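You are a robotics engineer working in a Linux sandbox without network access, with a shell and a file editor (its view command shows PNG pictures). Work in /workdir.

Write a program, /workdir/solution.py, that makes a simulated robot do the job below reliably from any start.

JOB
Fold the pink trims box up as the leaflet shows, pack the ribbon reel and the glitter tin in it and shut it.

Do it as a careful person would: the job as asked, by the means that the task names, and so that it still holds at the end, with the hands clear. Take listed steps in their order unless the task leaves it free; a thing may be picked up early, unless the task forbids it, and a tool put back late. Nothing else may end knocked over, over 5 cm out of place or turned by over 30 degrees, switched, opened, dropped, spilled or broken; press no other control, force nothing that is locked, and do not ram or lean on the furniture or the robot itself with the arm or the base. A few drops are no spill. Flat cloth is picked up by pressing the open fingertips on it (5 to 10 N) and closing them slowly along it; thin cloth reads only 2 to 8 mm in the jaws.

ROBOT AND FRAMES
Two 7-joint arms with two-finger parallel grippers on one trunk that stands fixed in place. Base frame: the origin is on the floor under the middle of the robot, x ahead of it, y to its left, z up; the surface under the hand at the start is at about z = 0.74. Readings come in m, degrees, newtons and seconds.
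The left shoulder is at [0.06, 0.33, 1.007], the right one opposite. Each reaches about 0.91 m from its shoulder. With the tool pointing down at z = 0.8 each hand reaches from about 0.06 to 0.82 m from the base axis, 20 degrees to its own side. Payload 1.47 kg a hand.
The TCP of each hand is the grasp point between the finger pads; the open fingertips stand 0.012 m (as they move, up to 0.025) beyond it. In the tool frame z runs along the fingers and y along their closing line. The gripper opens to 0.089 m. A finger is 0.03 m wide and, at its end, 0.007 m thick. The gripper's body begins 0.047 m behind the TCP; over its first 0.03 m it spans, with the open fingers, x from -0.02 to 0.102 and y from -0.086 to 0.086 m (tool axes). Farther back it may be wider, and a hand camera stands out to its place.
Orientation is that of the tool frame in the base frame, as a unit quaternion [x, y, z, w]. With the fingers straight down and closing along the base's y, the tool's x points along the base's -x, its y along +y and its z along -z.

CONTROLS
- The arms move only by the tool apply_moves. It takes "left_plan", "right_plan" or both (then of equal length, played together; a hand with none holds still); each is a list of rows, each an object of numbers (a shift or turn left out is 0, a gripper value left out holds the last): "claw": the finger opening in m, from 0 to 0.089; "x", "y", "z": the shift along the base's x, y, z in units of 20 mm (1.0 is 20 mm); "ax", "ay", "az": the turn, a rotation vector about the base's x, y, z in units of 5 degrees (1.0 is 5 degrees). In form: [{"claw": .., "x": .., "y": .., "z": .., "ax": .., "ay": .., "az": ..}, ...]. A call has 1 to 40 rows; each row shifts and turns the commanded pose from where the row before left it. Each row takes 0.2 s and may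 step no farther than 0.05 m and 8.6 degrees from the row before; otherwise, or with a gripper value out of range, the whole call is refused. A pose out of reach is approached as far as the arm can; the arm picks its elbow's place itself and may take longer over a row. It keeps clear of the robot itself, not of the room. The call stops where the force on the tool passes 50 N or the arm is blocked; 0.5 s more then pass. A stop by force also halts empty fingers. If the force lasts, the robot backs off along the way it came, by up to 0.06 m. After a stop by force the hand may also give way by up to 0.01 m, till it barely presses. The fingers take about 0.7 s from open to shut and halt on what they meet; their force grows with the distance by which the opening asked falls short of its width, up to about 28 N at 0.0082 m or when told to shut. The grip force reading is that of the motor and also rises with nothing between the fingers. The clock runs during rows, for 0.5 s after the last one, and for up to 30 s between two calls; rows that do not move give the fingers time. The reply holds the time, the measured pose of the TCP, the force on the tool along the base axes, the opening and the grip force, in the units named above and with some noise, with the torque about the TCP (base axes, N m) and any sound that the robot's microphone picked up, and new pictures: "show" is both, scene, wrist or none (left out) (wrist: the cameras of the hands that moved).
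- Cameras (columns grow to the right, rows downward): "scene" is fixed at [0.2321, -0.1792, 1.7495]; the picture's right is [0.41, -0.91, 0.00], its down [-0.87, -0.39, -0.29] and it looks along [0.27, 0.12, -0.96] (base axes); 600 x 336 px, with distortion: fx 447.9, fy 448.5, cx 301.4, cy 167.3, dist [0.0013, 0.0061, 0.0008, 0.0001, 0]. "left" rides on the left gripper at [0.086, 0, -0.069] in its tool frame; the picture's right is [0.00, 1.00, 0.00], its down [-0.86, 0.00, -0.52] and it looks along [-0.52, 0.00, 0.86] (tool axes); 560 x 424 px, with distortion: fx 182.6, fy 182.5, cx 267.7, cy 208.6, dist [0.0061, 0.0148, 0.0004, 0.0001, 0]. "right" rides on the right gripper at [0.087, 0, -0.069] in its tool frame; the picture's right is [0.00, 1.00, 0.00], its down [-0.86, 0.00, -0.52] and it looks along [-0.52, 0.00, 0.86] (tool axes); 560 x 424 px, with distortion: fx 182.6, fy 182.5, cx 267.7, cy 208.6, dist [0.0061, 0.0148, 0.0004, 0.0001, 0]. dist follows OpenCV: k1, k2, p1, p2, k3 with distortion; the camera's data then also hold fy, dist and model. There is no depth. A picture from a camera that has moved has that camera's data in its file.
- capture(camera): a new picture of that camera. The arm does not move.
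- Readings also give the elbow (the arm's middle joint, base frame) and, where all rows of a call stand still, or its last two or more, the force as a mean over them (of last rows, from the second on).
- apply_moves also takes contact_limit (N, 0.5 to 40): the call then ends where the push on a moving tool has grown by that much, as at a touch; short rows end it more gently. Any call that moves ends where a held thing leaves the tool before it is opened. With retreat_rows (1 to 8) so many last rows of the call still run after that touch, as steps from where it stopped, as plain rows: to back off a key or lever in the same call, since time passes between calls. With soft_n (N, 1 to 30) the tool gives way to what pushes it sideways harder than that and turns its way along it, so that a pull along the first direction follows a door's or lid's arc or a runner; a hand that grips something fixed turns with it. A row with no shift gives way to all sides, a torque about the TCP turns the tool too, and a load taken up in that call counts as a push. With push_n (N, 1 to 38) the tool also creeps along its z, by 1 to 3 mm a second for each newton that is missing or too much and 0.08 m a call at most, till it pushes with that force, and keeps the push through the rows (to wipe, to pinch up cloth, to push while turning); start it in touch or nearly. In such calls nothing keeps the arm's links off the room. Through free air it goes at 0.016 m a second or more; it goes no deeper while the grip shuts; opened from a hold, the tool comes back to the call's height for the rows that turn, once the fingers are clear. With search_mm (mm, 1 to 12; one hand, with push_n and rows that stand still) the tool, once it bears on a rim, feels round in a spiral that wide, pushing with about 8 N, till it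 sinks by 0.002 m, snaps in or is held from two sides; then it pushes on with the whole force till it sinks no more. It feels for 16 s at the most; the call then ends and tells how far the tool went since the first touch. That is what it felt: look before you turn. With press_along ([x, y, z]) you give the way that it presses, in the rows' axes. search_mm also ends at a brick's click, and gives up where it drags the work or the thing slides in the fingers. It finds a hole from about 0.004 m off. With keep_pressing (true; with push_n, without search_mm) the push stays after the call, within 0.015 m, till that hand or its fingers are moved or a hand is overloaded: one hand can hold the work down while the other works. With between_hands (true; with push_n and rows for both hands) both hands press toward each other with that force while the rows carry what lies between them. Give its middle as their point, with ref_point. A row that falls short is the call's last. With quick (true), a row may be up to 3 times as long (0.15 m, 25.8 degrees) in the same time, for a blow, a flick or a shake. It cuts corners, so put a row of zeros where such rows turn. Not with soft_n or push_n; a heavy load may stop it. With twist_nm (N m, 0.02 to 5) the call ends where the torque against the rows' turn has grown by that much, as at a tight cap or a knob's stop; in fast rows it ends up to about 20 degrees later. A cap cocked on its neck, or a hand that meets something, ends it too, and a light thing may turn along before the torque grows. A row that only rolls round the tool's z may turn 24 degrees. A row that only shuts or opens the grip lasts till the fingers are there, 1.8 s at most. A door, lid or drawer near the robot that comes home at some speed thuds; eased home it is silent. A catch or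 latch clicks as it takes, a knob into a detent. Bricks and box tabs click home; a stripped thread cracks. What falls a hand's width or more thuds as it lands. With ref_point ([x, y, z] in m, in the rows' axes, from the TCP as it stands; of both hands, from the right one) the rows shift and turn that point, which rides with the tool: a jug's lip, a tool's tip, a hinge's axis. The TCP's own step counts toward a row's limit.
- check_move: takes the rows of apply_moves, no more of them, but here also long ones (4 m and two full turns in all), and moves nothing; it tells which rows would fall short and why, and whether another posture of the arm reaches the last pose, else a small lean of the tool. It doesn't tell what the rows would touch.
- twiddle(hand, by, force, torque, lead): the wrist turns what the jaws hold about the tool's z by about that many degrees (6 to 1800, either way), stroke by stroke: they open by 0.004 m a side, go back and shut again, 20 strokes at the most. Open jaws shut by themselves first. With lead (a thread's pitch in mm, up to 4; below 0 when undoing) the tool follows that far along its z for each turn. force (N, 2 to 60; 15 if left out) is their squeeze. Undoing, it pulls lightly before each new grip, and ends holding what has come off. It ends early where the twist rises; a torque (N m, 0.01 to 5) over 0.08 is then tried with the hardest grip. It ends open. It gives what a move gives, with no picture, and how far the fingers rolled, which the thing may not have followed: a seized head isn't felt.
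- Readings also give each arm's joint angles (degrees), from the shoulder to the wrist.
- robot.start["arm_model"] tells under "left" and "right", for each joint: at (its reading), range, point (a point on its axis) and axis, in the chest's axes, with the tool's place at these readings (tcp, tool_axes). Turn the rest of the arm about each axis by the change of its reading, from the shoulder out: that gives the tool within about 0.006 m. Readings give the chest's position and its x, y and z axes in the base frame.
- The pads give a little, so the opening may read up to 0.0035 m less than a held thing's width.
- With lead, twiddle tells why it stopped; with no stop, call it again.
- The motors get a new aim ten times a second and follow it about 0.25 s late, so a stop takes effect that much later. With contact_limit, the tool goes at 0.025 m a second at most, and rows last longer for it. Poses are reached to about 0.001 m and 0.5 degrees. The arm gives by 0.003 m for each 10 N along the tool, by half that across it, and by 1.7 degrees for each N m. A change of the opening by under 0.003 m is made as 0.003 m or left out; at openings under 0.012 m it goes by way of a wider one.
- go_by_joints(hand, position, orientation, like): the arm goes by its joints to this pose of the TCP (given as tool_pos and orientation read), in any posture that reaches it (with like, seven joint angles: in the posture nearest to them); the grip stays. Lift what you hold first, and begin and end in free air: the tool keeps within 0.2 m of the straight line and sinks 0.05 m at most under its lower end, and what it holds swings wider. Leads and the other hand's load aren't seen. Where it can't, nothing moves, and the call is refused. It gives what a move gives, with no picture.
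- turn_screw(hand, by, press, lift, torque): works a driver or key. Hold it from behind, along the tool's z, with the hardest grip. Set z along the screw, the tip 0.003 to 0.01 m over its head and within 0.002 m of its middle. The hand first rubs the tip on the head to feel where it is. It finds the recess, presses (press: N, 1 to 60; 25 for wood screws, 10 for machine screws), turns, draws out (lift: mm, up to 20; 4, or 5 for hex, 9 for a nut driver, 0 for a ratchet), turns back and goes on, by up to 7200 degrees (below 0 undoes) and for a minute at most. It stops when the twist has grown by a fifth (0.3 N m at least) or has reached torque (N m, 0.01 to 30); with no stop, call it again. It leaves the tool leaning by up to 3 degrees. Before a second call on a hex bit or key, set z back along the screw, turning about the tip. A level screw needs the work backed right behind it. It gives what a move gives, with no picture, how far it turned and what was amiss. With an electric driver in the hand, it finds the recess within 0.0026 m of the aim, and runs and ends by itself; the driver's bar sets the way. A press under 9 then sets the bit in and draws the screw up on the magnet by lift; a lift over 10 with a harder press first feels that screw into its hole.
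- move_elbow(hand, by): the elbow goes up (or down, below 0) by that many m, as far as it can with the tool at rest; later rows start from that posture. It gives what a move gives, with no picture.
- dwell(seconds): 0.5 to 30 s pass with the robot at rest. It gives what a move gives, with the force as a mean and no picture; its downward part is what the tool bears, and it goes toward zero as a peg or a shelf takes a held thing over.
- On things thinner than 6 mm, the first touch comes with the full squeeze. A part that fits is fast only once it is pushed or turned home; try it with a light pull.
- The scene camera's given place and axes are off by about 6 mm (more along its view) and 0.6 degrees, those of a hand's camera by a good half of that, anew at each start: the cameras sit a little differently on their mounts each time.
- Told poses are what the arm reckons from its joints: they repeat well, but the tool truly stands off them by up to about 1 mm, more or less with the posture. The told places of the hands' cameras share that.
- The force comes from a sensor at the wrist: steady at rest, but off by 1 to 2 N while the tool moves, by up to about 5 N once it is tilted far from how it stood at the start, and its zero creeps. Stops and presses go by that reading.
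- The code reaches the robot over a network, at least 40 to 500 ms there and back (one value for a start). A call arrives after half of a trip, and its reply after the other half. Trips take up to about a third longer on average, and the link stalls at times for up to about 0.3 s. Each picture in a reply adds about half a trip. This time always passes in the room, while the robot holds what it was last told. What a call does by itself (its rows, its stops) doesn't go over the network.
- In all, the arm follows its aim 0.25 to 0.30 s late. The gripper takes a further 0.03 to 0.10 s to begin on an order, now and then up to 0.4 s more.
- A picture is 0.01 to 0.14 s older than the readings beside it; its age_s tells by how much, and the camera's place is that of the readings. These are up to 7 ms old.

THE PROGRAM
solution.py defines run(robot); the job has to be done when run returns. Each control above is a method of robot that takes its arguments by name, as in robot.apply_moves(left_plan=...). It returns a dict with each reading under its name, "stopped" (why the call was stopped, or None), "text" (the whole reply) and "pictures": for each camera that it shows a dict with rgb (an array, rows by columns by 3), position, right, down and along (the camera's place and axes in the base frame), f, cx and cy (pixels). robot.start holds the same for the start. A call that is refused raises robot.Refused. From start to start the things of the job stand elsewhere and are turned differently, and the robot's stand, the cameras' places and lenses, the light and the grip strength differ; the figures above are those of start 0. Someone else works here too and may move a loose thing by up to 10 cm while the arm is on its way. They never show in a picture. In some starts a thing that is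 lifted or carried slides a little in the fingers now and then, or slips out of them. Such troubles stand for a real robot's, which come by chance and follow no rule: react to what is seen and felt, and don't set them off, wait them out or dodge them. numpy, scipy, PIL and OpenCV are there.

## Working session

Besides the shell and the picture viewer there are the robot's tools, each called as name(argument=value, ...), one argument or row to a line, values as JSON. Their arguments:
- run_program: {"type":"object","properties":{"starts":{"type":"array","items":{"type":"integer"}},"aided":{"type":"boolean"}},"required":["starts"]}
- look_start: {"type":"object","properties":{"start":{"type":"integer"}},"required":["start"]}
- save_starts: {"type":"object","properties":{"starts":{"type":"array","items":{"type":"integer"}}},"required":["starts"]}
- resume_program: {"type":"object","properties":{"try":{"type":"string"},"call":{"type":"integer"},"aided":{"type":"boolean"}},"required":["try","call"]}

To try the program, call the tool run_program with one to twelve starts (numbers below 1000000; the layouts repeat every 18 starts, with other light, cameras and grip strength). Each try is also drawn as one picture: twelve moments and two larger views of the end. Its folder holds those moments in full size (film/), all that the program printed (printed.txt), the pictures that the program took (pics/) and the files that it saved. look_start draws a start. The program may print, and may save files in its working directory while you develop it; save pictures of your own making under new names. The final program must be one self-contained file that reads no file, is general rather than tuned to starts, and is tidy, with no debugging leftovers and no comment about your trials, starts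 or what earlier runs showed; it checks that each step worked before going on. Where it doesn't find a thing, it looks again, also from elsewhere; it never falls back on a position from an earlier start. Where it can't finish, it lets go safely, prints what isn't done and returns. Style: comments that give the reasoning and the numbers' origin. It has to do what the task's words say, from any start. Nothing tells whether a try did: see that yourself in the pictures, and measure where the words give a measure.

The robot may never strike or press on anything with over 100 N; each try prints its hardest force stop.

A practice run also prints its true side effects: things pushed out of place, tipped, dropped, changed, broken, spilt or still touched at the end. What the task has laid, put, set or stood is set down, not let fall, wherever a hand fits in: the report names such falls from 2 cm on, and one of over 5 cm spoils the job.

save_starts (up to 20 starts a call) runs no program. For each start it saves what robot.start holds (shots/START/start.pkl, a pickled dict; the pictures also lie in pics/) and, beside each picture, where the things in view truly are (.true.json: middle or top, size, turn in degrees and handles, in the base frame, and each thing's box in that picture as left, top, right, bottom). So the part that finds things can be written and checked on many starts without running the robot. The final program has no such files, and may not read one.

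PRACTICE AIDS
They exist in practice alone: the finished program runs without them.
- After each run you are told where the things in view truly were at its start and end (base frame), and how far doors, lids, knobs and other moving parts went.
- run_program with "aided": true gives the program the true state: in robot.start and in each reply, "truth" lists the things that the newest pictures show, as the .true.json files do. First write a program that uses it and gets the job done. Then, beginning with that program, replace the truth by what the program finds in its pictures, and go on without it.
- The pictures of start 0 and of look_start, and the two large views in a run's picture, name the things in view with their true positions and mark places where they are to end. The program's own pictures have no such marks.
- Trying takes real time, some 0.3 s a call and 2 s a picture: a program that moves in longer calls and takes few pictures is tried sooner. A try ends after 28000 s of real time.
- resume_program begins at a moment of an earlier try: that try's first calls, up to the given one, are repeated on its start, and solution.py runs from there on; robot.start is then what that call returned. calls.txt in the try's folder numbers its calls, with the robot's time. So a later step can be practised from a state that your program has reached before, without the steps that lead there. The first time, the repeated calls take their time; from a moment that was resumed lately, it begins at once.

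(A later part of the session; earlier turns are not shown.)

```bash
cd /workdir; cat src/e_moves.py; cat src/c_rig.py; cat src/devlog.py
```

```text
from d_plan import *

# ---------------------------------------------------------------------------------------
# The hands' paths, in the box frame. An open finger folds inward under a push on its back
# or its end, so card is pushed either with a pad or with both fingers shut together.


class Edge(namedtuple("Edge", "hinge out length along camera")):
    """A free edge, `length` out from its crease, as one finger of an open hand lifts it.
    `along` is the way of that finger's rear corner, `camera` the side of the hand's camera."""

    def scooping(self, corner, depth, z, tilt, roll, yaw, rows):
        """The pad's front (-1) or rear (1) corner, `depth` in from the edge and z above the table."""
        sense = np.cross(self.out, self.along) @ Z
        R = turn(Z, yaw * sense) @ lean(self.out, tilt) @ lean(self.along, roll) @ upright(self.camera)
        point = self.hinge + (self.length - depth) * self.out + 15 * corner * self.along + z * Z
        return pad_at(point, R, OPEN, self.out, rows, corner * self.along)

    def beside(self, depth, z):
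        """The pad faces the edge, with its front corner lowest and nearest."""
        return self.scooping(-1, depth, z, 6, -3, -5, 3)

    def under(self, depth, z):
        """Card that lies flat offers no gap. But pressed against the edge, the front corner
        lifts it by friction as the finger rolls; the rear corner stays on the table, is then
        turned in under the lifted edge, and takes it on its leaning pad."""
        return [self.scooping(-1, depth, z + 30 * sin(14), 13, 14, -5, 3),
                self.scooping(1, depth + 1, z + 1.3, 22, 14, 3, 2),
                self.scooping(1, depth + 2.5, z + 4, 25, 7, 2, 2)]

    def point(self, angle, radius):
        """A point on the panel's outer face when it stands at an angle."""
        return (self.hinge + self.out * (radius * cos(angle) + CARD / 2 * sin(angle))
                + Z * (CARD / 2 + radius * sin(angle) - CARD / 2 * cos(angle)))

    def carrying(self, angle, rows=1):
        """The pad leans 25 degrees under the edge, with its end a little below it, and keeps
        3 mm of push in hand for the give of the arm."""
        slope = max(angle, 65)
        inset = min(1, 0.3 + angle / 45) * (6 + 0.06 * self.length)
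        end = self.point(angle, self.length) - inset * (cos(slope) * self.out + sin(slope) * Z) - 3 * self.out
        return pad_at(end, lean(self.out, 25) @ upright(self.camera), OPEN, self.out, rows)

    def arc(self, first, last):
        """From the first angle to the last: in steps of 8 mm while the edge is low, then longer."""
        angles = [first]
        while angles[-1] < last:
            step = np.degrees(8 / self.length) if len(angles) < 5 else min(12, np.degrees(28 / self.length))
            angles.append(min(last, angles[-1] + step))
        return [self.carrying(angle) for angle in angles]

    def pressing(self, angle, tilt=10, rows=2):
        """The shut fingers on the outer face, 9 mm from the edge."""
        return tips_at(self.point(angle, self.length - 9), lean(self.out, tilt) @ upright(self.camera), 0, rows)

    def changing_over(self):
        """From carrying the edge, up and round to the outside of it with the fingers shut."""
        outside = self.pressing(35, 15)
        outside = outside._replace(p=outside.p + 14 * self.out)
        return [raised(self.carrying(45), 45), raised(outside, 50)._replace(rows=5), outside]


def ear_way(side, end, R, angle, rows=2):
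    """Shut fingers against an ear that is folded in by an angle, 38 mm from its crease."""
    along = end * V * cos(angle) - side * U * sin(angle)
    normal = side * U * cos(angle) + end * V * sin(angle)
    # The two fingers together are 30 by 22 mm across, and their last 32 mm are beside the ear.
    clear = CARD / 2 + np.abs(normal @ R) @ [15, 11, 16]
    middle = [side * SIDE_HINGE, end * EAR_HINGE, 38] + 38 * along + clear * normal
    return tips_at(middle + 16 * R[:, 2], R, 0, rows)


def on_front_wall(angle, radius):
    return Edge(-WALL_HINGE * V, -V, 0, U, U).point(angle, radius)


def on_inner_wall(angle, radius=40):
    """A point on the inner wall, bent by an angle from the upright front wall. The 7 mm of
    the wall's top take the first 80% of the bend."""
    top = min(90, 0.8 * angle)
    return np.array([0, -WALL_HINGE + 7.2 * sin(top) + radius * sin(angle) - CARD / 2 * cos(angle),
                     WALL_HEIGHT + 1 + 7.2 * cos(top) + radius * cos(angle) + CARD / 2 * sin(angle)])


def jaws_at(front, rear, camera, rows=2):
    """The ends of the two pads at two points, the one before the other."""
    span = rear - front
    R = lean(-V, np.degrees(np.arctan2(span[2], span[1]))) @ upright(camera)
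    return tips_at((front + rear) / 2, R, np.linalg.norm(span), rows)


def wall_bend(angles):
    return angles.get("wall top", 0) + angles.get("inner wall", 0)


def creasing_ways(camera, angles):
    """Shut fingers push the straight front wall upright, and take the inner wall over the ears.
    Let go, all would spring back; so the rear finger stays on the inner wall while the front
    one opens, passes over the top and comes down before the front wall."""
    def behind(edge, depth, gap=-3):
        R = lean(-V, 20) @ upright(camera)
        return tips_at(edge + depth * R[:, 2] - (11 + gap) * np.cross(R[:, 2], -U), R, 0, 2)

    def shut(point, angle, tilt):
        # The shut fingers are 10 mm thick at their end, and 22 mm from 6 mm above it.
        facing = np.array([0, -cos(angle), sin(angle)])
        clear = max(5 * abs(cos(angle + tilt)), 11 * abs(cos(angle + tilt)) - 6 * abs(sin(angle + tilt)))
        return tips_at(point + clear * facing, lean(-V, tilt) @ upright(camera), 0, 2)

    def outer_face(wall, distance):
        R, shift = fold({**angles, "front wall": wall})["inner wall"]
        return R @ (-distance * V) + shift

    wall, bend = angles["front wall"], wall_bend(angles)
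    if bend < 35:
        # The fingers reach well below the edge and then rise faster than it, so that their friction
        # pulls the wall straight. A push along the wall would buckle it at the wrong crease.
        edge = outer_face(wall, FRONT_EDGE)
        slope = np.degrees(np.arctan2(edge[2], -edge[1] - WALL_HINGE))
        ways = [behind(edge, 29, 11)]
        ways += [behind(on_front_wall(angle, FRONT_EDGE - WALL_HINGE), depth)
                 for angle, depth in zip(np.linspace(min(slope, 60), 65, 3), (29, 25, 21))]
        ways += [shut(on_front_wall(angle, 94), angle - 90, tilt) for angle, tilt in ((76, 20), (90, 10))]
    else:
        # A half creased wall is pushed 10 mm above its creases, where they have little to bear.
        ways = [shut(outer_face(angle, 142), angle + bend - 90, 10) for angle in np.linspace(wall - 15, 96, 6)]
    # The finger stays 18 mm from the inner wall's edge, for once it slips off, the walls collapse.
    # The free side's ear stands high, is dragged inward by up to 25 degrees and would prop the
    # inner wall up. It slides back when the wall, once level, is eased up again.
    ways += [shut(on_inner_wall(angle, 33), angle, tilt) for angle, tilt in (
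        (25, 5), (50, 5), (70, 0), (90, 0), (105, 0), (85, 0), (70, 0), (105, 0), (85, 0), (70, 0), (105, 0),
        (120, 0), (135, -4), (150, -8), (150, -8), (135, -12), (122, -17), (110, -22)) if angle > bend + 5]
    # The fingers are quicker than the arm, so they open by only 6 mm a row.
    return ways + [pad_at(on_inner_wall(110, 32), lean(-V, tilt) @ upright(camera), width, V) for tilt, width in (
        *((-22, width) for width in range(14, 51, 6)), (-20, 56), (-5, 56), (10, 56), (25, 56))]


def roof_ways(camera, angles):
    """For a wall that was creased before and stands like a roof: the open hand comes over its
    ridge and stands it upright with the front pad."""
    wall = np.clip(angles["front wall"], 30, 85)
    R = lean(-V, 40) @ upright(camera)
    start = pad_at(on_front_wall(wall, 36) - 12 * (cos(40) * V + sin(40) * Z), R, OPEN, -V)
    ways = [start._replace(p=start.p - 45 * R[:, 2]), start]
    ways += [pad_at(on_front_wall(angle, 38), R, OPEN, -V, 4) for angle in np.linspace(wall, 90, 4)]
    return ways + [jaws_at(on_front_wall(90, low), on_inner_wall(angle), camera, 8)
                   for angle, low in ((55, 26), (80, 20), (100, 13))]


def closing_ways(camera):
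    """The jaws close the two walls like a book."""
    return [*(jaws_at(on_front_wall(90, low), on_inner_wall(angle, radius), camera, 3)
              for angle, radius, low in ((112, 39, 12), (124, 41, 9), (136, 44, 5))), astride(camera, 35, 3)]


def astride(camera, width, rows=2):
    """The jaws round the foot of the rolled wall, 2.5 mm above the base; the front pad stays at
    the wall, whose three layers (wall, ears, inner wall) stop them."""
    front = on_front_wall(90, CARD + 1)
    return jaws_at(front, front + max(width, 3 * CARD) * V, camera, rows)._replace(width=width)


def aside(ways, u, tilt, v=0):
    """The same poses shifted by u and v, leaning along the front wall about a corner of the tips."""
    return [tips_at(way.p + tip_reach(way.width) * way.R[:, 2] + [u, v, 15 * abs(sin(tilt))],
                    lean(U, tilt) @ way.R, way.width, way.rows) for way in ways]


def on_lid(angle, radius, depth=-CARD / 2, wall=90):
    """A point `radius` from the lid's crease and `depth` under it, with the back wall at `wall`."""
    slope = wall + angle
    return np.array([0, WALL_HINGE + WALL_HEIGHT * cos(wall) + radius * cos(slope) - depth * sin(slope),
                     CARD / 2 + WALL_HEIGHT * sin(wall) + radius * sin(slope) + depth * cos(slope)])


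def lid_way(camera, angle, radius, tilt, width=OPEN, rows=2, wall=90):
    """The rear finger's pad on the outside of the lid, the hand leaning to the front."""
    return pad_at(on_lid(angle, radius, wall=wall), lean(-V, tilt) @ upright(camera), width, V, rows)


def swing_way(camera, wall, angle):
    """That pad near the edge of a lid that is still steep. The hand leans with the lid, so
    that the other finger stays off the flap."""
    return lid_way(camera, angle, 119, np.clip((wall + angle) / 2 - 55, -25, 10), wall=wall)


def tuck_way(camera, angle, flap=138):
    """One pad on the lid and the other on its flap, about equally far from the crease so that
    the card does not slip out. From 100 degrees on the flap passes inside the front wall; the
    rest allows for the give of the pads, and for 2.6 degrees for each mm that the box is off."""
    radius = np.interp(flap, (60, 95, 128), (36, 33, 28))
    return jaws_at(on_lid(angle, 134.5 + radius * cos(flap), radius * sin(flap)), on_lid(angle, 101), camera)


def pressing_poses(points):
    """Poses of a shut hand whose fingertips rest on the given points, leaning every way."""
    for point, tilt, toward, camera in product(points, (20, 32, 44), range(0, 360, 30), range(0, 360, 45)):
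        R = lean(heading(toward), tilt) @ upright(heading(camera))
        # The two shut fingertips make a face of 30 by 10 mm, which touches with its lowest corner.
        low = R @ [-15 * np.sign(R[2, 0].round(3)), -5 * np.sign(R[2, 1].round(3)), 0]
        yield tips_at(point - low, R, 0), point, tilt


def view_way(target, side, tilt, height):
    """A hand's camera above a target, to the given side of it. The fingers hide what lies more
    than 40 degrees ahead of straight down and the picture ends 18 degrees behind, so the target
    is put 15 degrees ahead."""
    R = lean(side, tilt) @ upright(side)
    eye = target + height * Z + side * height * np.tan(np.radians(15 + tilt))
    return Way(eye - R @ CAMERA_MOUNT, R, OPEN)
from b_sight import *

# ---------------------------------------------------------------------------------------
# Moving the hands.

ROW_KEYS = ("x", "y", "z", "ax", "ay", "az")
SHIFT_UNIT, TURN_UNIT = 20.0, 5.0


class Rig:
    """The robot in room coordinates, with a record of the poses last asked of it."""

    def __init__(self, robot):
        self.robot = robot
        self.reading = robot.start
        self.arms = {hand: Arm(robot.start, hand) for hand in HANDS}
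        self.aim = {hand: self.pose(hand) for hand in HANDS}
        self.cameras = {}
        self.clicks = 0

    def pose(self, hand):
        p = np.array(self.reading[hand + "_tool_pos"]) * 1000 - TABLE * Z
        R = Rotation.from_quat(self.reading[hand + "_orientation"]).as_matrix()
        return Way(p, R, float(np.clip(self.reading[hand + "_width"] * 1000, 0, OPEN)))

    def force(self, hand):
        return np.array(self.reading[hand + "_wrist_force"])

    def joints(self, hand):
        return np.array(self.reading[hand + "_joint angles"])

    def note(self, reading):
        self.reading = reading
        self.clicks += sum(line.count("click") for line in reading["text"].splitlines() if "heard" in line)

    def view(self, name, picture=None):
        picture = picture or self.robot.capture(camera=name)["pictures"][name]
        if name not in self.cameras:
            self.cameras[name] = Camera(name, picture)
        balls = [np.column_stack([self.arms[hand].balls(self.joints(hand), self.pose(hand).width)[0], ARM_RADII])
                 for hand in HANDS]
        return View(self.cameras[name], picture, np.vstack(balls))

    def rows(self, hand, ways, step, swing):
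        """Rows through the poses, each with the number of the pose it leads to. The robot keeps
        two decimals, so the rows are rounded here and what is lost is carried on to the next."""
        p, R, width = self.aim[hand][:3]
        rows = []
        for number, way in enumerate(ways):
            p0, R0 = p, R
            spin = Rotation.from_matrix(way.R @ R0.T).as_rotvec(degrees=True)
            count = int(max(way.rows, np.ceil(np.linalg.norm(way.p - p0) / step),
                            np.ceil(np.linalg.norm(spin) / swing)))
            for part in np.arange(1, count + 1) / count:
                goal = Rotation.from_rotvec(spin * part, degrees=True) * Rotation.from_matrix(R0 @ R.T)
                shift = np.round((p0 + (way.p - p0) * part - p) / SHIFT_UNIT, 2)
                twist = np.round(goal.as_rotvec(degrees=True) / TURN_UNIT, 2)
                p = p + shift * SHIFT_UNIT
                R = Rotation.from_rotvec(twist * TURN_UNIT, degrees=True).as_matrix() @ R
                row = dict(zip(ROW_KEYS, map(float, [*shift, *twist])))
                if abs(way.width - width) > 0.6:
                    row["claw"] = round(float(np.clip(way.width, 0, OPEN)) / 1000, 4)
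                rows.append((row, number))
            width = way.width
        return rows, Way(p, R, width)

    def move(self, hand, ways, step=35, swing=8, holding=False, **options):
        """Take a hand through poses. Tells whether a touch that was asked for ended the move;
        any other stop is a Miss."""
        for _ in range(12):
            rows, end = self.rows(hand, ways, step, swing)
            for first in range(0, len(rows), 40):
                plan = [row for row, _ in rows[first:first + 40]]
                self.note(self.robot.apply_moves(**{hand + "_plan": plan}, **options))
                LOG(self, hand, end, options)  #DEV
                text = self.reading["text"]
                if self.reading["stopped"] or "out of reach" in text:
                    break
            else:
                # A hand that presses finds its own depth.
                self.aim[hand] = self.pose(hand)._replace(width=end.width) if "push_n" in options else end
                return False
            self.aim[hand] = self.pose(hand)
            if "as much as was asked" in text:
                self.aim[hand] = self.aim[hand]._replace(width=end.width)
                return True
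            # Card that pries at empty fingers passes for a held thing that is lost again.
            row = re.search(r"stopped in row (\d+)", text)
            if holding or "left the tool" not in text or not row:
                break
            ways = ways[rows[min(first + int(row[1]), len(rows)) - 1][1]:]
        raise Miss(f"the {hand} hand was stopped: {self.reading['stopped'] or 'out of reach'}")

    def shift(self, hand, by, width=None, rows=1, **options):
        aim = self.aim[hand]
        return self.move(hand, [Way(aim.p + by, aim.R, aim.width if width is None else width, rows)], **options)

    def strive(self, hand, by):
        """Shift a hand as far as its arm reaches. Tells whether that was all the way."""
        try:
            self.shift(hand, by)
        except Miss:
            if self.reading["stopped"]:
                raise
            return False
        return True

    def jump(self, hand, way, joints):
        """Go to a pose by the joints, in the given posture."""
        try:
            self.note(self.robot.go_by_joints(
                hand=hand, position=[float(v) for v in (way.p + TABLE * Z) / 1000],
                orientation=[float(v) for v in Rotation.from_matrix(way.R).as_quat()],
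                like=[float(v) for v in joints]))
        except self.robot.Refused as refusal:
            raise Miss(f"the {hand} arm found no way: {refusal}") from None
        LOG(self, hand, way, {'like': joints})  #DEV
        if self.reading["stopped"]:
            self.aim[hand] = self.pose(hand)
            raise Miss(f"the {hand} arm was stopped: {self.reading['stopped']}")
        self.aim[hand] = way._replace(width=self.aim[hand].width)

    def wait(self, seconds):
        for part in np.diff(np.append(np.arange(0, seconds, 30), seconds)):
            self.note(self.robot.dwell(seconds=float(part)))

#DEV
class Dev:
    n=0; job=None; loud=False; tag=''; truth={}; new={}; file=None
np.set_printoptions(precision=1,suppress=True,linewidth=200)
def SAY(*a):
    if Dev.file is None: Dev.file=open('dev.txt','w',buffering=1)
    print('#%d'%Dev.n,*a,file=Dev.file)
def ANGLES(T=None):
    T=Dev.new if T is None else T
    ab=lambda n:''.join(w[0] for w in n.split()).upper() if ' ' in n else n
    b=T.get('')
    return ' '.join('%s=%.0f'%(ab(n),q['now']) for n,q in sorted(T.items()) if abs(q.get('now',0))>0.9)+(' tilt%d'%b['tilt'] if b and b.get('tilt') else '')
def LOG(rig,hand,end,options):
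    r=rig.reading
    ex=[l for l in r['text'].split('\n') if not l.startswith(('time','left_','right_','chest','left joints allow','right joints allow','stops so far'))]
    w=rig.pose(hand); B=Dev.job.box if Dev.job and Dev.job.box else Place(0,0,0)
    o='  %s tip%s e%s F%s w%.0f'%(hand[0],B.from_room(w.p+w.R[:,2]*tip_reach(w.width)),(w.p-end.p)@B.R,rig.force(hand)@B.R,w.width)
    open('joints.txt','a').write('%d %s %s %s\n'%(Dev.n,hand,'J' if 'like' in options else 'M',' '.join(map(str,rig.joints(hand)))))
    if 'like' in options:
        d=np.abs(options['like']-rig.joints(hand)).max()
        o='  %s jump %s'%(hand[0],rig.joints(hand).round().astype(int))+(' LIKE %s'%np.round(options['like']).astype(int) if d>25 else '')
    if 'show' in options:
        import devlog; t=devlog.tplace(Dev.new)
        o+=' '+ANGLES()+(' box%s'%B.from_room([t.x,t.y,0])[:2] if t else '')
    if ex: o+=' :: '+' '.join(ex).replace('the force on the tool changed by as much as was asked; the commanded pose now lies on the row\'s line, as far along as the tool got','TOUCH')[:200]
    SAY(o)
import time,pickle,json,os
from e_moves import *
PIV={'':(0,0),'left side':(-91.5,0),'right side':(91.5,0),'back wall':(0,71.5),'front wall':(0,-71.5),'inside':(0,2),'lid':(0,124.8),'lid flap':(0,257.8),'wall top':(0,-124.3),'inner wall':(0,-131.5)}
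def tplace(T):
    A=[];B=[]
    for n,p in PIV.items():
        if n in T:
            q=T[n]; c=q.get('pivot') or q.get('centre') or q.get('top')
            if abs(p[1])>100 and c[2]>0.743: continue
            A.append(p); B.append(np.array(c[:2])*1000)
    if len(A)<3:
        q=T.get(''); return q and Place(q['centre'][0]*1000,q['centre'][1]*1000,q['yaw'])
    A=np.array(A)@[1,1j]; B=np.array(B)@[1,1j]
    th=np.angle(((B-B.mean())*(A-A.mean()).conj()).sum()); o=B.mean()-np.exp(1j*th)*A.mean()
    return Place(o.real,o.imag,np.degrees(th))
def tdict(*ts): return {q['name'].replace('pink trims box','').strip():q for t in ts for q in (t or [])}
T0=time.time()
def SEEN(job,what,box,fitted,share,views):
    T=tdict(*[getattr(v,'truth',None) for v in views]); B=tplace(T)
    ab=lambda n:''.join(w[0] for w in n.split()).upper() if ' ' in n else n
    o='%s %.0f %.0f %.1f share %.2f/%d'%(what,*box,share,len(LAST['misses']))
    if B: o+=' err%s %.1f'%(B.from_room([box.x,box.y,0])[:2],wrap(box.yaw-B.yaw))
    if what!='glance': o+=' | '+' '.join('%s=%s/%s'%(ab(n),'%.0f'%fitted[n] if n in fitted else '-','%.0f'%T[n]['now'] if n in T and 'now' in T[n] else '?') for n in PANELS if n in fitted or abs(T.get(n,{}).get('now',0))>1.5)
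    if what=='survey' and len(job.outcomes)>1:
        i=np.argsort(-LAST['scores'])[:3]; o+=' | best '+' '.join('%s:%.0f'%('/'.join('%d'%a for a in LAST['states'][k].values()),LAST['scores'][k]-LAST['scores'][0]) for k in i)
    SAY(o)
    if Dev.keep: keep(job,what,views)
def PLANNED(job,plan):
    work,hold,spare=plan
    if not work: return SAY('plan none')
    d=work.option.detail
    o='plan %s %s score %.0f spare %.0f'%(work.hand,('hinge%s along%s cam%s'%(d.hinge[:2],d.along[:2],d.camera[:2]) if isinstance(d,Edge) else ''),job.planner.score,spare)
    if hold: w=hold.option.ways[-1]; o+=' hold %s z%s x%s'%(hold.option.detail.point,(w.R[:,2]*100).round(),(w.R[:,0]*100).round())
    SAY(o)
def FOUND(what,place,score,views):
    if what.split()[0] in('ribbon','glitter'): return
    T=tdict(*[getattr(v,'truth',None) for v in views]); q=[q for n,q in T.items() if n and what in n]
    o='found %s %s %.2f'%(what,np.array(place),score)
    if q and what not in('box','leaflet'): q=q[0]; o+=' err %s true z %.0f tilt %s'%(np.array(place[:2])-np.array(q['centre'][:2])*1000,q['centre'][2]*1000-740,q.get('tilt'))
    SAY(o)
def disc_text(spots,T):
    o=''
    for place,score in DISCS[-2:]:
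        if place is None: continue
        near=[(np.linalg.norm(np.array(T[n]['centre'][:2])*1000-place[:2]),n) for n in('ribbon reel','glitter tin') if n in T]
        e,n=min(near) if near else (999,'? ?')
        o+=' %.2f:%s'%(score,'%s~%.1f'%(n.split()[1],e) if e<25 else 'NONE(%d,%d)'%place[:2])
    if len(spots)==2 and 'ribbon reel' in T and np.linalg.norm(np.array(T['ribbon reel']['centre'][:2])*1000-spots[0][:2])>25: o+=' ORDER'
    DISCS.clear(); return o
def FOUND_DISCS(what,spots,views):
    SAY('discs',what,len(spots),disc_text(spots,tdict(*[getattr(v,'truth',None) for v in views])))
    if Dev.keep: keep(Dev.job,'discs_'+what,views)
def END(job):
    SAY('===== end real %.0f sim %.0f'%(time.time()-T0,job.rig.reading['time']))
def keep(job,what,views):
    os.makedirs('seen',exist_ok=True)
    pickle.dump(dict(what=what,box=job.box and tuple(job.box),angles=dict(job.angles),outcomes=job.outcomes,pinching=job.pinching,views=[v.raw for v in views],cams={n:(c.mount,c.grey) for n,c in job.rig.cameras.items()}),open('seen/%03d_%s.pkl'%(Dev.n,what),'wb'))
Dev.step=None; Dev.resume=None
Dev.first=lambda steps:[w for w,_,_ in steps].index(Dev.step) if Dev.step else 0
def STEP(job,what):
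    SAY('=====',what,job.attempt,'real %.0f sim %.0f'%(time.time()-T0,job.rig.reading['time']))
    save(job,what)
    if Dev.stop and Dev.stop in what or job.attempt>=Dev.tries: raise GiveUp('dev stop')
def save(job,what):
    os.makedirs('state',exist_ok=True)
    st={k:v for k,v in vars(job).items() if k not in('rig','planner','room','views')}
    pickle.dump(dict(step=what,job=st,room=vars(job.room),out=job.planner.out,aim=job.rig.aim,clicks=job.rig.clicks,cams={n:(c.mount,c.grey) for n,c in job.rig.cameras.items()},reading={k:v for k,v in job.rig.reading.items() if k not in('pictures','truth')},model=Dev.model),open('state/%03d.pkl'%Dev.n,'wb'))
Dev.offset=None; Dev.slow=False; Dev.tries=9; Dev.keep=True; Dev.scan=False; Dev.stop=None; Dev.model=None
class Spy:
    """counts calls, remembers truth"""
    def __init__(s,robot,state=None):
        s._r=robot; s.Refused=robot.Refused; s.start=dict(robot.start)
        if state: s.start={**state['reading'],**state['model']}
        Dev.model={k:s.start[k] for k in('arm_model','chest axes','chest position')}
    def __getattr__(s,n):
        f=getattr(s._r,n)
        def g(**k):
            Dev.n+=1
            r=f(**k)
            if r.get('pictures'): Dev.new=tdict(r.get('truth')); Dev.last=r
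            return r
        return g
_view=Rig.view
def view(self,name,picture=None):
    picture=picture or self.robot.capture(camera=name)['pictures'][name]
    if name not in self.cameras and name in getattr(Dev,'cams',{}):
        c=self.cameras[name]=Camera(name,picture); c.mount,c.grey=Dev.cams[name]
    v=_view(self,name,picture); v.truth=Dev.last.get('truth'); v.name=name
    p=dict(picture); p['png']=cv2.imencode('.png',p.pop('rgb'))[1]
    v.raw=dict(cam=name,pic=p,truth=v.truth,balls=np.vstack([np.column_stack([self.arms[h].balls(self.joints(h),self.pose(h).width)[0],ARM_RADII]) for h in HANDS]))
    return v
Rig.view=view
def make(Job,robot):
    import glob
    if isinstance(Dev.resume,str):
        fs=[f for f in glob.glob('/workdir/runs/%s*/state/*.pkl'%Dev.resume) for r in [pickle.load(open(f,'rb'))['reading']] if abs(r['time']-robot.start['time'])<40 and np.abs(np.subtract(r['right_joint angles']+r['left_joint angles'],robot.start['right_joint angles']+robot.start['left_joint angles'])).max()<1]
        f=min(fs,key=lambda f:abs(pickle.load(open(f,'rb'))['reading']['time']-robot.start['time'])); Dev.resume=f.split('/')[3],int(f[-7:-4])
    run,call=Dev.resume or (None,0)
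    st=pickle.load(open(glob.glob('/workdir/runs/%s/state/%03d.pkl'%(run,call))[0],'rb')) if run else None
    Dev.n=call; job=Dev.job=Job(Spy(robot,st))
    if st:
        vars(job).update(st['job']); vars(job.room).update(st['room']); job.planner.out=st['out']; job.rig.aim=st['aim']; job.rig.clicks=st['clicks']; Dev.cams=st['cams']; Dev.step=st['step'].replace('crease the inner wall','roll the inner wall over')
    if Dev.foreign is not None:
        rig=job.rig; rig.reading=robot.start; rig.aim={h:rig.pose(h) for h in HANDS}; job.planner.out=list(HANDS); job.views=[]
        job.outcomes=Dev.foreign; job.survey()
    return job
Dev.foreign=Dev.offset2=None
```

```bash
cd /workdir; ls runs | tail -20; ls runs/113* ; ls tmp | head -150
```

```text
105_start527
106_start527
107_start527
108_start527
109_start527
110_start527
111_start527
112_start513
113_start528
113_start529
113_start530
113_start531
113_start532
113_start533
113_start534
113_start535
113_start536
113_start537
113_start538
113_start539
runs/113_start528:
calls.txt
film
film.png
pics
printed.txt
solution.py

runs/113_start529:
calls.txt
film
film.png
pics
printed.txt
solution.py

runs/113_start530:
calls.txt
film
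film.png
pics
printed.txt
solution.py

runs/113_start531:
calls.txt
film
film.png
pics
printed.txt
solution.py

runs/113_start532:
calls.txt
film
film.png
pics
printed.txt
solution.py

runs/113_start533:
calls.txt
film
film.png
pics
printed.txt
solution.py

runs/113_start534:
calls.txt
film
film.png
pics
printed.txt
solution.py

runs/113_start535:
calls.txt
film
film.png
pics
printed.txt
solution.py

runs/113_start536:
calls.txt
film
film.png
pics
printed.txt
solution.py

runs/113_start537:
calls.txt
film
film.png
pics
printed.txt
solution.py

runs/113_start538:
calls.txt
film
film.png
pics
printed.txt
solution.py

runs/113_start539:
calls.txt
film
film.png
pics
printed.txt
solution.py
__pycache__
all_scene.png
armov.py
brd.py
brd2.py
build.py
built.py
built_075.py
cent.py
cent2.py
col.py
dat.py
driver.py
ends.py
faults.py
final.py
final_094.py
final_102.py
final_113.py
g1.py
g2.pkl
g2.py
g3.pkl
g3.py
gl.py
gl.txt
items.py
j1.py
last.txt
left0.png
left1.png
lock.py
lock2.py
lock3.py
m.png
m2.png
meet.py
moved.py
packed.py
probe.py
probe2.py
probe3.py
probe4.py
probe5.py
probe6.py
queue
r1.txt
r2.txt
r3.py
rec.py
right0.png
right1.png
rnd.py
rollmap.py
s1.txt
s2.txt
scan.py
scenes0.png
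scenes1.png
scoops.py
scoops.txt
seen.py
seq.py
seqA.txt
seqA2.txt
seqB.txt
seqB2.txt
sh.sh
sum.py
sw.py
t1.py
t2.py
t3.py
v1.py
v2.py
v3.py
v4.py
v5.py
v6.py
v7.py
```

```bash
cd /workdir; sed -n 240,345p runs/113_start532/calls.txt | cut -c1-200; ls runs/113_start532/pics | tr '\n' ' '; cat tmp/rec.py; cat tmp/seen.py; cat tmp/probe6.py
```

```text
240 563.6 s go_by_joints
241 564.8 s apply_moves
242 567.2 s go_by_joints
243 567.5 s capture
244 568.8 s apply_moves
245 571.4 s apply_moves
246 574.5 s apply_moves
247 576.0 s apply_moves
248 578.9 s go_by_joints
249 579.1 s capture
250 580.3 s apply_moves
251 589.1 s apply_moves
252 594.4 s apply_moves
253 598.2 s apply_moves
254 599.5 s apply_moves
255 601.7 s apply_moves
256 603.7 s apply_moves
257 608.2 s apply_moves
258 609.9 s apply_moves
259 611.7 s apply_moves
260 614.1 s go_by_joints
261 616.0 s apply_moves
262 618.0 s apply_moves
263 620.2 s go_by_joints
264 620.5 s capture
265 622.3 s apply_moves
266 625.8 s go_by_joints
267 626.0 s capture
268 630.7 s go_by_joints
269 631.9 s apply_moves
270 635.2 s go_by_joints
271 635.4 s capture
272 636.8 s apply_moves
273 639.4 s apply_moves
274 642.7 s apply_moves
275 645.5 s go_by_joints
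276 645.8 s capture
277 646.9 s apply_moves
278 655.7 s apply_moves
279 657.4 s apply_moves
280 660.8 s apply_moves
281 662.9 s apply_moves
282 664.9 s apply_moves
283 669.0 s apply_moves
284 670.7 s apply_moves
285 673.1 s apply_moves
286 675.6 s go_by_joints
287 677.3 s apply_moves
288 678.9 s apply_moves
289 682.4 s go_by_joints
290 682.6 s capture
291 684.4 s apply_moves
292 687.3 s go_by_joints
293 687.5 s capture
294 691.5 s go_by_joints
295 692.6 s apply_moves
296 696.5 s go_by_joints
297 696.7 s capture
298 698.0 s apply_moves
299 700.6 s apply_moves
300 703.6 s apply_moves
301 705.7 s go_by_joints
302 705.9 s capture
303 707.0 s apply_moves
304 716.6 s apply_moves
305 718.4 s apply_moves
306 721.7 s apply_moves
307 723.8 s apply_moves
308 725.8 s apply_moves
309 730.0 s apply_moves
310 731.7 s apply_moves
311 733.3 s apply_moves
312 735.6 s go_by_joints
313 737.6 s apply_moves
314 739.4 s apply_moves
315 743.1 s go_by_joints
316 743.3 s capture
317 745.1 s apply_moves
318 748.6 s go_by_joints
319 748.8 s capture
320 753.5 s go_by_joints
321 754.7 s apply_moves
322 757.7 s go_by_joints
323 757.9 s capture
324 760.1 s apply_moves
325 762.6 s apply_moves
326 765.6 s apply_moves
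327 768.1 s go_by_joints
328 768.3 s capture
329 769.5 s apply_moves
330 778.2 s apply_moves
331 780.1 s apply_moves
332 783.3 s apply_moves
333 785.4 s apply_moves
334 787.4 s apply_moves
335 791.3 s apply_moves
336 793.1 s apply_moves
337 794.7 s apply_moves
338 797.9 s go_by_joints
339 799.9 s apply_moves
340 801.4 s apply_moves
341 804.4 s go_by_joints
342 804.6 s capture
343 806.5 s apply_moves
344 810.0 s go_by_joints
345 810.2 s capture
000_left.json 000_left.png 000_right.json 000_right.png 000_scene.json 000_scene.png 004_scene.json 004_scene.png 006_left.json 006_left.png 010_left.json 010_left.png 014_left.json 014_left.png 018_right.json 018_right.png 022_right.json 022_right.png 026_right.json 026_right.png 029_scene.json 029_scene.png 031_right.json 031_right.png 037_right.json 037_right.png 044_left.json 044_left.png 065_scene.json 065_scene.png 068_right.json 068_right.png 073_left.json 073_left.png 081_right.json 081_right.png 097_scene.json 097_scene.png 099_right.json 099_right.png 104_right.json 104_right.png 109_left.json 109_left.png 121_scene.json 121_scene.png 124_right.json 124_right.png 129_left.json 129_left.png 136_right.json 136_right.png 147_scene.json 147_scene.png 150_right.json 150_right.png 154_right.json 154_right.png 161_left.json 161_left.png 172_scene.json 172_scene.png 175_right.json 175_right.png 179_left.json 179_left.png 186_right.json 186_right.png 197_scene.json 197_scene.png 200_right.json 200_right.png 204_right.json 204_right.png 211_left.json 211_left.png 226_scene.json 226_scene.png 229_right.json 229_right.png 233_left.json 233_left.png 243_scene.json 243_scene.png 246_left.json 246_left.png 250_right.json 250_right.png 256_left.json 256_left.png 272_scene.json 272_scene.png 275_left.json 275_left.png 279_right.json 279_right.png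 285_left.json 285_left.png 302_scene.json 302_scene.png 305_left.json 305_left.png 309_right.json 309_right.png 314_left.json 314_left.png 329_scene.json 329_scene.png 332_left.json 332_left.png 336_right.json 336_right.png 341_left.json 341_left.png 356_scene.json 356_scene.png 359_left.json 359_left.png 363_right.json 363_right.png 368_left.json 368_left.png 383_scene.json 383_scene.png 386_left.json 386_left.png 390_right.json 390_right.png 395_left.json 395_left.png 410_scene.json 410_scene.png 413_left.json 413_left.png from seen import *
rng=np.random.default_rng(int(sys.argv[2]))
fs=sorted(glob.glob('/workdir/runs/06[2368]*/seen/*survey*')); odd=[]
for f in fs:
    d=pickle.load(open(f,'rb')); T=tdict(*[v['truth'] for v in d['views']])
    if d['outcomes'] and any(n in T and abs(T[n]['now']-a)>16 for n,a in d['outcomes'][0].items()): odd.append(f)
fs=odd if sys.argv[1]=='odd' else [fs[i] for i in rng.permutation(len(fs))[:int(sys.argv[1])]]
E=[]
for f in fs:
    d=load(f); B=d['B']; A=d['angles']
    if A.get('inner wall',0)>85: A={**A,**ROLLED}
    t=time.time(); state,box,fitted,share=recognise(d['VS'],d['box'],A,d['outcomes'] or [{}]); t=time.time()-t
    e=B.from_room([box.x,box.y,0])[:2]; E.append([*e,wrap(box.yaw-B.yaw),share,t])
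    ea=max([abs(fitted.get(n,0)-d['T'][n]['now']) for n in state if n in d['T']],default=0)
    if sys.argv[1]=='odd' or np.abs(e).max()>2.5 or ea>9 or share<0.82: print(f[14:26],f[-14:-11],e,'%.2f'%share,' '.join('%.0f/%.0f'%(fitted.get(n,0),d['T'].get(n,{}).get('now',-1)) for n in state),flush=True)
E=np.array(E); np.set_printoptions(precision=2); print(len(E),E.mean(0),E.std(0),np.abs(E).max(0))
import sys; sys.path.insert(0,'/workdir/src')
from g_job import *
import b_sight,glob
from dat import mont
def load(f):
    d=pickle.load(open(f,'rb')); cams={}; VS=[]
    for v in d['views']:
        p=dict(v['pic']); p['rgb']=cv2.imdecode(p['png'],1)
        if v['cam'] not in cams:
            c=cams[v['cam']]=Camera(v['cam'],p); c.mount,c.grey=d['cams'][v['cam']]
        w=View(cams[v['cam']],p,v['balls']); w.rgb=p['rgb']; w.truth=v['truth']; w.name=v['cam']; VS.append(w)
    d['VS']=VS; d['T']=tdict(*[v.truth for v in VS]); d['B']=tplace(d['T']); d['box']=d['box'] and Place(*d['box'])
    return d
def overlay(w,box,angles,reach=3,k=2):
    im=cv2.remap(w.rgb,*w.camera.maps,cv2.INTER_LINEAR); im[~w.free]=im[~w.free]//2+np.uint8([0,0,90])
    im=cv2.resize(im,None,fx=k,fy=k,interpolation=cv2.INTER_CUBIC)
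    pts,pan,nor,mis=outline_edges(w,box,angles,reach)
    for p,n,m in zip(w.project(folded(pts,pan,box,angles)),nor,mis):
        c=(0,0,255) if np.isnan(m) else (0,200,0) if abs(m)<1.5 else (255,255,0)
        cv2.circle(im,tuple(((p+0.5)*k).astype(int).tolist()),2,c,-1)
    return im
def F(run,n): return glob.glob('/workdir/runs/%s/seen/%03d_*'%(run,n))[0]
from probe5 import *
def estimate(job,hand,camera,slant):
    """the box as the program believed it, from the two hands' poses"""
    rig=job.rig; B=job.box; holder=other(hand)
    w=rig.pose(hand); a=aside(creasing_ways(camera,job.angles),*slant,v=-3)[0]
    Rz=w.R@a.R.T; yaw=np.degrees(np.arctan2(Rz[1,0],Rz[0,0]))
    h=rig.pose(holder); tip=h.p+h.R[:,2]*tip_reach(0); t=B.from_room(tip)
    spot=np.array([np.sign(t[0])*SIDE_HINGE,min((0,18),key=lambda v:abs(v-t[1])),0])
    E=Place(0,0,yaw); o=tip-E.to_room(spot); E=Place(o[0],o[1],yaw)
    return E,t
def step(robot):
    job,hand,camera,slant=setup(robot); rig=job.rig; B=job.box
    E,t=estimate(job,hand,camera,slant)
    out=open('/workdir/tmp/last.txt','w',buffering=1)
    print('slant',slant,'camera',camera,'holder tip',t,'z',(B.R.T@rig.pose(other(hand)).R[:,2]*100).round(),'est err',B.from_room([E.x,E.y,0]),wrap(E.yaw-B.yaw),job.angles,file=out)
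    job.box=E
    def show():
        o=''
        for h in HANDS:
            w=rig.pose(h); o+=' %s %s F%s'%(h[0],B.from_room(w.p+w.R[:,2]*tip_reach(w.width)),rig.force(h)@B.R)
        t=tplace(Dev.new) if Dev.new else B
        print(o,ANGLES(),t and B.from_room([t.x,t.y,0])[:2],file=out)
    ways=aside(creasing_ways(camera,job.angles),*slant,v=-3)
    for way in ways[:17]:
        try: job.go(hand,[way],show='both')
        except Miss as m: print(m,file=out); show(); break
        show()

def shut(point, angle, tilt, camera):
    facing = np.array([0, -cos(angle), sin(angle)])
    clear = max(5 * abs(cos(angle + tilt)), 11 * abs(cos(angle + tilt)) - 6 * abs(sin(angle + tilt)))
    return tips_at(point + clear * facing, lean(-V, tilt) @ upright(camera), 0, 2)
def variant(robot,groups,head=8):
    job,hand,camera,slant=setup(robot); rig=job.rig; B=job.box
    out=open('/workdir/tmp/last.txt','a',buffering=1); print('==',groups,file=out)
    def show(tag):
        w=rig.pose(hand); o='%s %s F%s'%(tag,B.from_room(w.p+w.R[:,2]*tip_reach(w.width)),rig.force(hand)@B.R)
        print(o,re.sub(r'(.BE|RFE|RS)=\d+ ','',ANGLES()),file=out)
    job.go(hand,aside(creasing_ways(camera,job.angles),*slant,v=-3)[:head])
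    for group in groups:
        ways=[shut(on_inner_wall(a,33)+dv*V,a,t,camera) for a,t,dv in group]
        try: job.go(hand,aside(ways,*slant,v=-3),show='wrist')
        except Miss as m: print(m,file=out); show(group[-1]); break
        show(group[-1])

def tell(job,hand,out,tag):
    rig=job.rig; B=tplace(Dev.new) or job.box
    w=rig.pose(hand); o='%s %s F%s w%.0f'%(tag,B.from_room(w.p+w.R[:,2]*tip_reach(w.width)),rig.force(hand)@B.R,w.width)
    print(o,re.sub(r'(.BE)=\d+ ','',ANGLES()),'clicks',rig.clicks,file=out)
def whole(robot,off,cuts=(11,17,18,19,26,-4)):
    job,hand,camera,slant=setup(robot)
    out=open('/workdir/tmp/last.txt','a',buffering=1); print('== whole',off,file=out)
    job.box=Place(*job.box.to_room([0,off,0])[:2],job.box.yaw)
    ways=aside(creasing_ways(camera,job.angles)+closing_ways(camera),*slant,v=-3)
    try:
        for a,b in zip((0,*cuts),cuts): job.go(hand,ways[a:b],show='wrist'); tell(job,hand,out,b)
        t=job.go(hand,ways[-4:],contact_limit=20,show='wrist'); tell(job,hand,out,t)
        job.squeeze_home(hand,camera,slant); tell(job,hand,out,'end')
    except Miss as m: tell(job,hand,out,m)
def roof(robot,off=0,single=True,slant=None):
    job,hand,camera,found=setup(robot); slant=slant or found
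    job.rig.aim[hand]=job.rig.aim[hand]._replace(width=OPEN)
    out=open('/workdir/tmp/last.txt','a',buffering=1); print('== roof',off,slant,file=out)
    job.box=Place(*job.box.to_room([0,off,0])[:2],job.box.yaw)
    ways=aside(roof_ways(camera,job.angles)+closing_ways(camera),*slant,v=-3)
    try:
        for i,group in enumerate([[w] for w in ways[:-4]] if single else [ways[:-4]]):
            job.go(hand,group,show='both'); tell(job,hand,out,i)
        for group in ([[w] for w in ways[-4:]] if single else [ways[-4:]]):
            t=job.go(hand,group,contact_limit=20,show='both'); tell(job,hand,out,t)
            if t: return
        job.squeeze_home(hand,camera,slant); tell(job,hand,out,'end')
    except Miss as m: tell(job,hand,out,m)

def half(robot,off=0,single=8):
    job,hand,camera,slant=setup(robot); slant=(35,12); job.rig.aim[hand]=job.rig.aim[hand]._replace(width=OPEN)
    out=open('/workdir/tmp/last.txt','a',buffering=1); print('== half',off,file=out)
    job.box=Place(*job.box.to_room([0,off,0])[:2],job.box.yaw)
    ways=aside(creasing_ways(camera,job.angles)+closing_ways(camera),*slant,v=-3)
    job.go(hand,[job.hover(ways[0],150)._replace(rows=5)])
    cuts=(*range(1,single+1),15,18,-4) if single else (-4,)
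    try:
        for a,b in zip((0,*cuts),cuts): job.go(hand,ways[a:b],show='wrist'); tell(job,hand,out,b)
        t=job.go(hand,ways[-4:],contact_limit=20,show='wrist'); tell(job,hand,out,t)
        job.squeeze_home(hand,camera,slant); tell(job,hand,out,'end')
    except Miss as m: tell(job,hand,out,m)

def believed(robot,cuts=(17,20,32,-4)):
    job,hand,camera,slant=setup(robot); B=job.box
    E,t=estimate(job,hand,camera,slant); w=job.rig.pose(hand)
    out=open('/workdir/tmp/last.txt','a',buffering=1)
    ways=aside(creasing_ways(camera,job.angles)+closing_ways(camera),*slant,v=-3)
    print('== slant',slant,'camera',camera,'holder tip',t,'est err',B.from_room([E.x,E.y,0]),wrap(E.yaw-B.yaw),'work err',(B.from_room(w.p)-ways[0].p)[:2],file=out)
    job.box=E
    try:
        for a,b in zip((0,*cuts),cuts): job.go(hand,ways[a:b],show='both'); tell(job,hand,out,b)
        t=job.go(hand,ways[-4:],contact_limit=20,show='both'); tell(job,hand,out,t)
        job.squeeze_home(hand,camera,slant); tell(job,hand,out,'end')
    except Miss as m: tell(job,hand,out,m)
```

```bash
cd /workdir; cat src/a_geom.py | sed -n 1,200p; cat runs/113_start532/pics/302_scene.json | head -50; nproc
```

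```text
"""Fold the pink trims box from its flat blank, pack the ribbon reel and the glitter tin, and shut it.

In each step one hand holds the blank while the other folds a panel. After each attempt both hands
go away and a model of the blank is fitted to new pictures. That tells where the box lies and how
its panels stand, and so whether the step is done or has to be tried again.
"""
import re
from collections import namedtuple
from functools import partial
from itertools import product

import cv2
import numpy as np
from scipy.spatial.transform import Rotation

# Lengths are in mm and angles in degrees; metres appear only where the robot is addressed.
# Two frames are used, both with z = 0 on the table: the room (the robot's base axes) and
# the box (origin in the middle of its base, U along the front wall, V toward the lid).
U, V, Z = np.eye(3)
TABLE = 740.0
HANDS = ("left", "right")
OPEN = 89.0


class Miss(Exception):
    """An attempt that went wrong and can be made again."""


class GiveUp(Exception):
    """A step that cannot be completed; the text says which."""


def other(hand):
    return HANDS[hand == "left"]


def unit(vector):
    return np.asarray(vector, float) / np.linalg.norm(vector)


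def sin(degrees):
    return np.sin(np.radians(degrees))


def cos(degrees):
    return np.cos(np.radians(degrees))


def wrap(degrees):
    return (degrees + 180) % 360 - 180


def heading(degrees):
    return np.array([cos(degrees), sin(degrees), 0.0])


def turn(axis, degrees):
    return Rotation.from_rotvec(unit(axis) * degrees, degrees=True).as_matrix()


def lean(toward, degrees):
    """The rotation that tips an upright hand's wrist toward a level direction."""
    return turn(np.cross(Z, toward), degrees)


def upright(camera):
    """Tool axes with the fingers straight down and the camera on the given side."""
    return np.column_stack([camera, np.cross(-Z, camera), -Z])


def tip_reach(width):
    """How far the fingertips stand beyond the TCP: they swing on a 55 mm crank."""
    return -29.9 + 55 * np.sqrt(1 - ((width - 18) / 110) ** 2)


# A pose of a hand: TCP, tool axes, opening, and the least number of rows to take to it.
Way = namedtuple("Way", "p R width rows", defaults=[1])


def tips_at(point, R, width, rows=1, offset=(0, 0)):
    """The pose that puts the middle between the fingertips (plus a tool x, y offset) at a point."""
    return Way(np.asarray(point, float) - R @ [*offset, tip_reach(width)], R, width, rows)


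def pad_at(point, R, width, side, rows=1, corner=np.zeros(3)):
    """The pose that puts the end of the pad of the finger on `side` at a point: the middle
    of that 30 mm edge, or its corner in the direction `corner`."""
    offset = 15 * np.sign(R[:, 0] @ corner), width / 2 * np.sign(R[:, 1] @ side)
    return tips_at(point, R, width, rows, offset)


def raised(way, by):
    return way._replace(p=way.p + by * Z, rows=1)


class Place(namedtuple("Place", "x y yaw")):
    """Where a thing lies on the table."""

    @property
    def R(self):
        c, s = cos(self.yaw), sin(self.yaw)
        return np.array([[c, -s, 0], [s, c, 0], [0, 0, 1]])

    def to_room(self, points):
        return np.asarray(points, float) @ self.R.T + [self.x, self.y, 0]

    def from_room(self, points):
        return (np.asarray(points, float) - [self.x, self.y, 0]) @ self.R

    def carry(self, way):
        return way._replace(p=self.to_room(way.p), R=self.R @ way.R)


# ---------------------------------------------------------------------------------------
# The blank, as measured on its pictures. The card is 3 mm thick and folds about its middle.

CARD = 3.0
SIDE_HINGE, SIDE_EDGE = 91.5, 145.0
EAR_HINGE = 68.0
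WALL_HINGE, WALL_HEIGHT = 71.5, 53.3
FRONT_EDGE = 183.0
WING_HINGE, WING_EDGE = 87.0, 132.6
FLAP_HINGE, FLAP_EDGE = 257.8, 303.0

# A panel hangs on its parent by a crease through `hinge`; `out` points away from the crease.
Panel = namedtuple("Panel", "parent hinge out outline")


def mirrored(half):
    return half + [(-u, v) for u, v in half[::-1]]


def make_panels():
    panels = {
        "base": Panel(None, (0, 0), V, mirrored([(91.5, -71.5), (91.5, 71.5)])),
        "front wall": Panel("base", (0, -71.5), -V, mirrored([(93, -124.3), (93, -71.5)])),
        "wall top": Panel("front wall", (0, -124.3), -V, mirrored([(93, -131.5), (93, -124.3)])),
        "inner wall": Panel("wall top", (0, -131.5), -V, mirrored(
            [(35, -183.3), (35, -186.4), (66, -186.4), (66, -183.3), (86.5, -183.3), (89.4, -131.5)])),
        "back wall": Panel("base", (0, 71.5), V, mirrored([(92, 71.5), (92, 124.8)])),
        "lid": Panel("back wall", (0, 124.8), V, mirrored([(87, 124.8), (87, 257.8)])),
        "lid flap": Panel("lid", (0, 257.8), V, mirrored([(82.5, 257.8), (71.2, 303)])),
    }
    ear = [(94.5, 68), (143.3, 68), (143.3, 108.5), (133.5, 129.1), (94.5, 129.1)]
    wing = [(87, 130), (109.5, 143), (123.5, 161), (132.6, 181), (132.6, 234.5), (87, 252)]
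    for s, name in ((1, "right"), (-1, "left")):
        panels[name + " side"] = Panel("base", (s * 91.5, 0), s * U, [
            (s * 91.5, -68), (s * 145, -68), (s * 145, 68), (s * 91.5, 68)])
        panels[name + " lid wing"] = Panel("lid", (s * 87, 0), s * U, [(s * u, v) for u, v in wing])
        for e, end in ((1, "back"), (-1, "front")):
            panels[f"{name} {end} ear"] = Panel(
                name + " side", (0, e * 68), e * V, [(s * u, e * v) for u, v in ear])
    return panels


PANELS = make_panels()
# The rolled front wall locks itself and the sides, at these angles by its outline.
ROLLED = {"front wall": 88, "wall top": 82, "inner wall": 97,
          "left side": 90, "right side": 90, "left front ear": 90, "right front ear": 90}


def named(sign):
    return "right" if sign > 0 else "left"


def is_rolled(angles):
    return angles.get("inner wall", 0) > 85


def fold(angles):
    """For each panel, the rotation and shift that take it from the flat blank to its place."""
    frames = {}
    for name, panel in PANELS.items():
        R, shift = frames.get(panel.parent, (np.eye(3), np.zeros(3)))
        angle = angles.get(name, 0)
        if angle:
            hinge = np.array([*panel.hinge, CARD / 2])
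            bend = turn(np.cross(panel.out, Z), angle)
            R, shift = R @ bend, R @ (hinge - bend @ hinge) + shift
        frames[name] = R, shift
    return frames


def along_outline(outline, spacing):
    """Points at most `spacing` apart round a closed outline."""
    corners = np.array(outline, float)
    return np.vstack([np.linspace(a, b, int(np.linalg.norm(b - a) / spacing) + 1, endpoint=False)
                      for a, b in zip(corners, np.roll(corners, -1, 0))])


def card_points(angles, spacing=15):
    """Points on the rims of all panels, in the box frame."""
    points = []
    for name, (R, shift) in fold(angles).items():
        rim = along_outline(PANELS[name].outline, spacing)
        points.append(np.column_stack([rim, np.full(len(rim), CARD / 2)]) @ R.T + shift)
    return np.vstack(points)
{"position": [0.1638, 0.0051, 1.732], "right": [-0.2796, -0.9601, 0.0], "down": [-0.902, 0.2627, -0.3426], "along": [0.3289, -0.0958, -0.9395], "f": 361.2, "cx": 301.4, "cy": 167.3, "fy": 361.7, "dist": [0.0013, 0.0061, 0.0008, 0.0001, 0], "model": "radial", "age_s": 0.096}2
```

```bash
cd /workdir; python - <<'E'
import cv2,numpy as np
d='runs/113_start532/pics/'
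ims=[]
for n in ['246_left','275_left','305_left','332_left']:
    im=cv2.imread(d+n+'.png'); im=cv2.resize(im[60:330,110:430],None,fx=2.2,fy=2.2,interpolation=cv2.INTER_CUBIC); cv2.putText(im,n,(5,20),0,0.7,(0,0,255),2); ims.append(im)
cv2.imwrite('m.png',np.vstack([np.hstack(ims[:2]),np.hstack(ims[2:])]))
E
cat runs/113_start532/printed.txt | head
```

```text
Stopped: 6 attempts to roll the inner wall over failed. Not done: roll the inner wall over; press the tabs into their slots; fold up the right lid wing; fold up the left lid wing; fold up the lid flap; pack the ribbon reel; pack the glitter tin; shut the lid.
```

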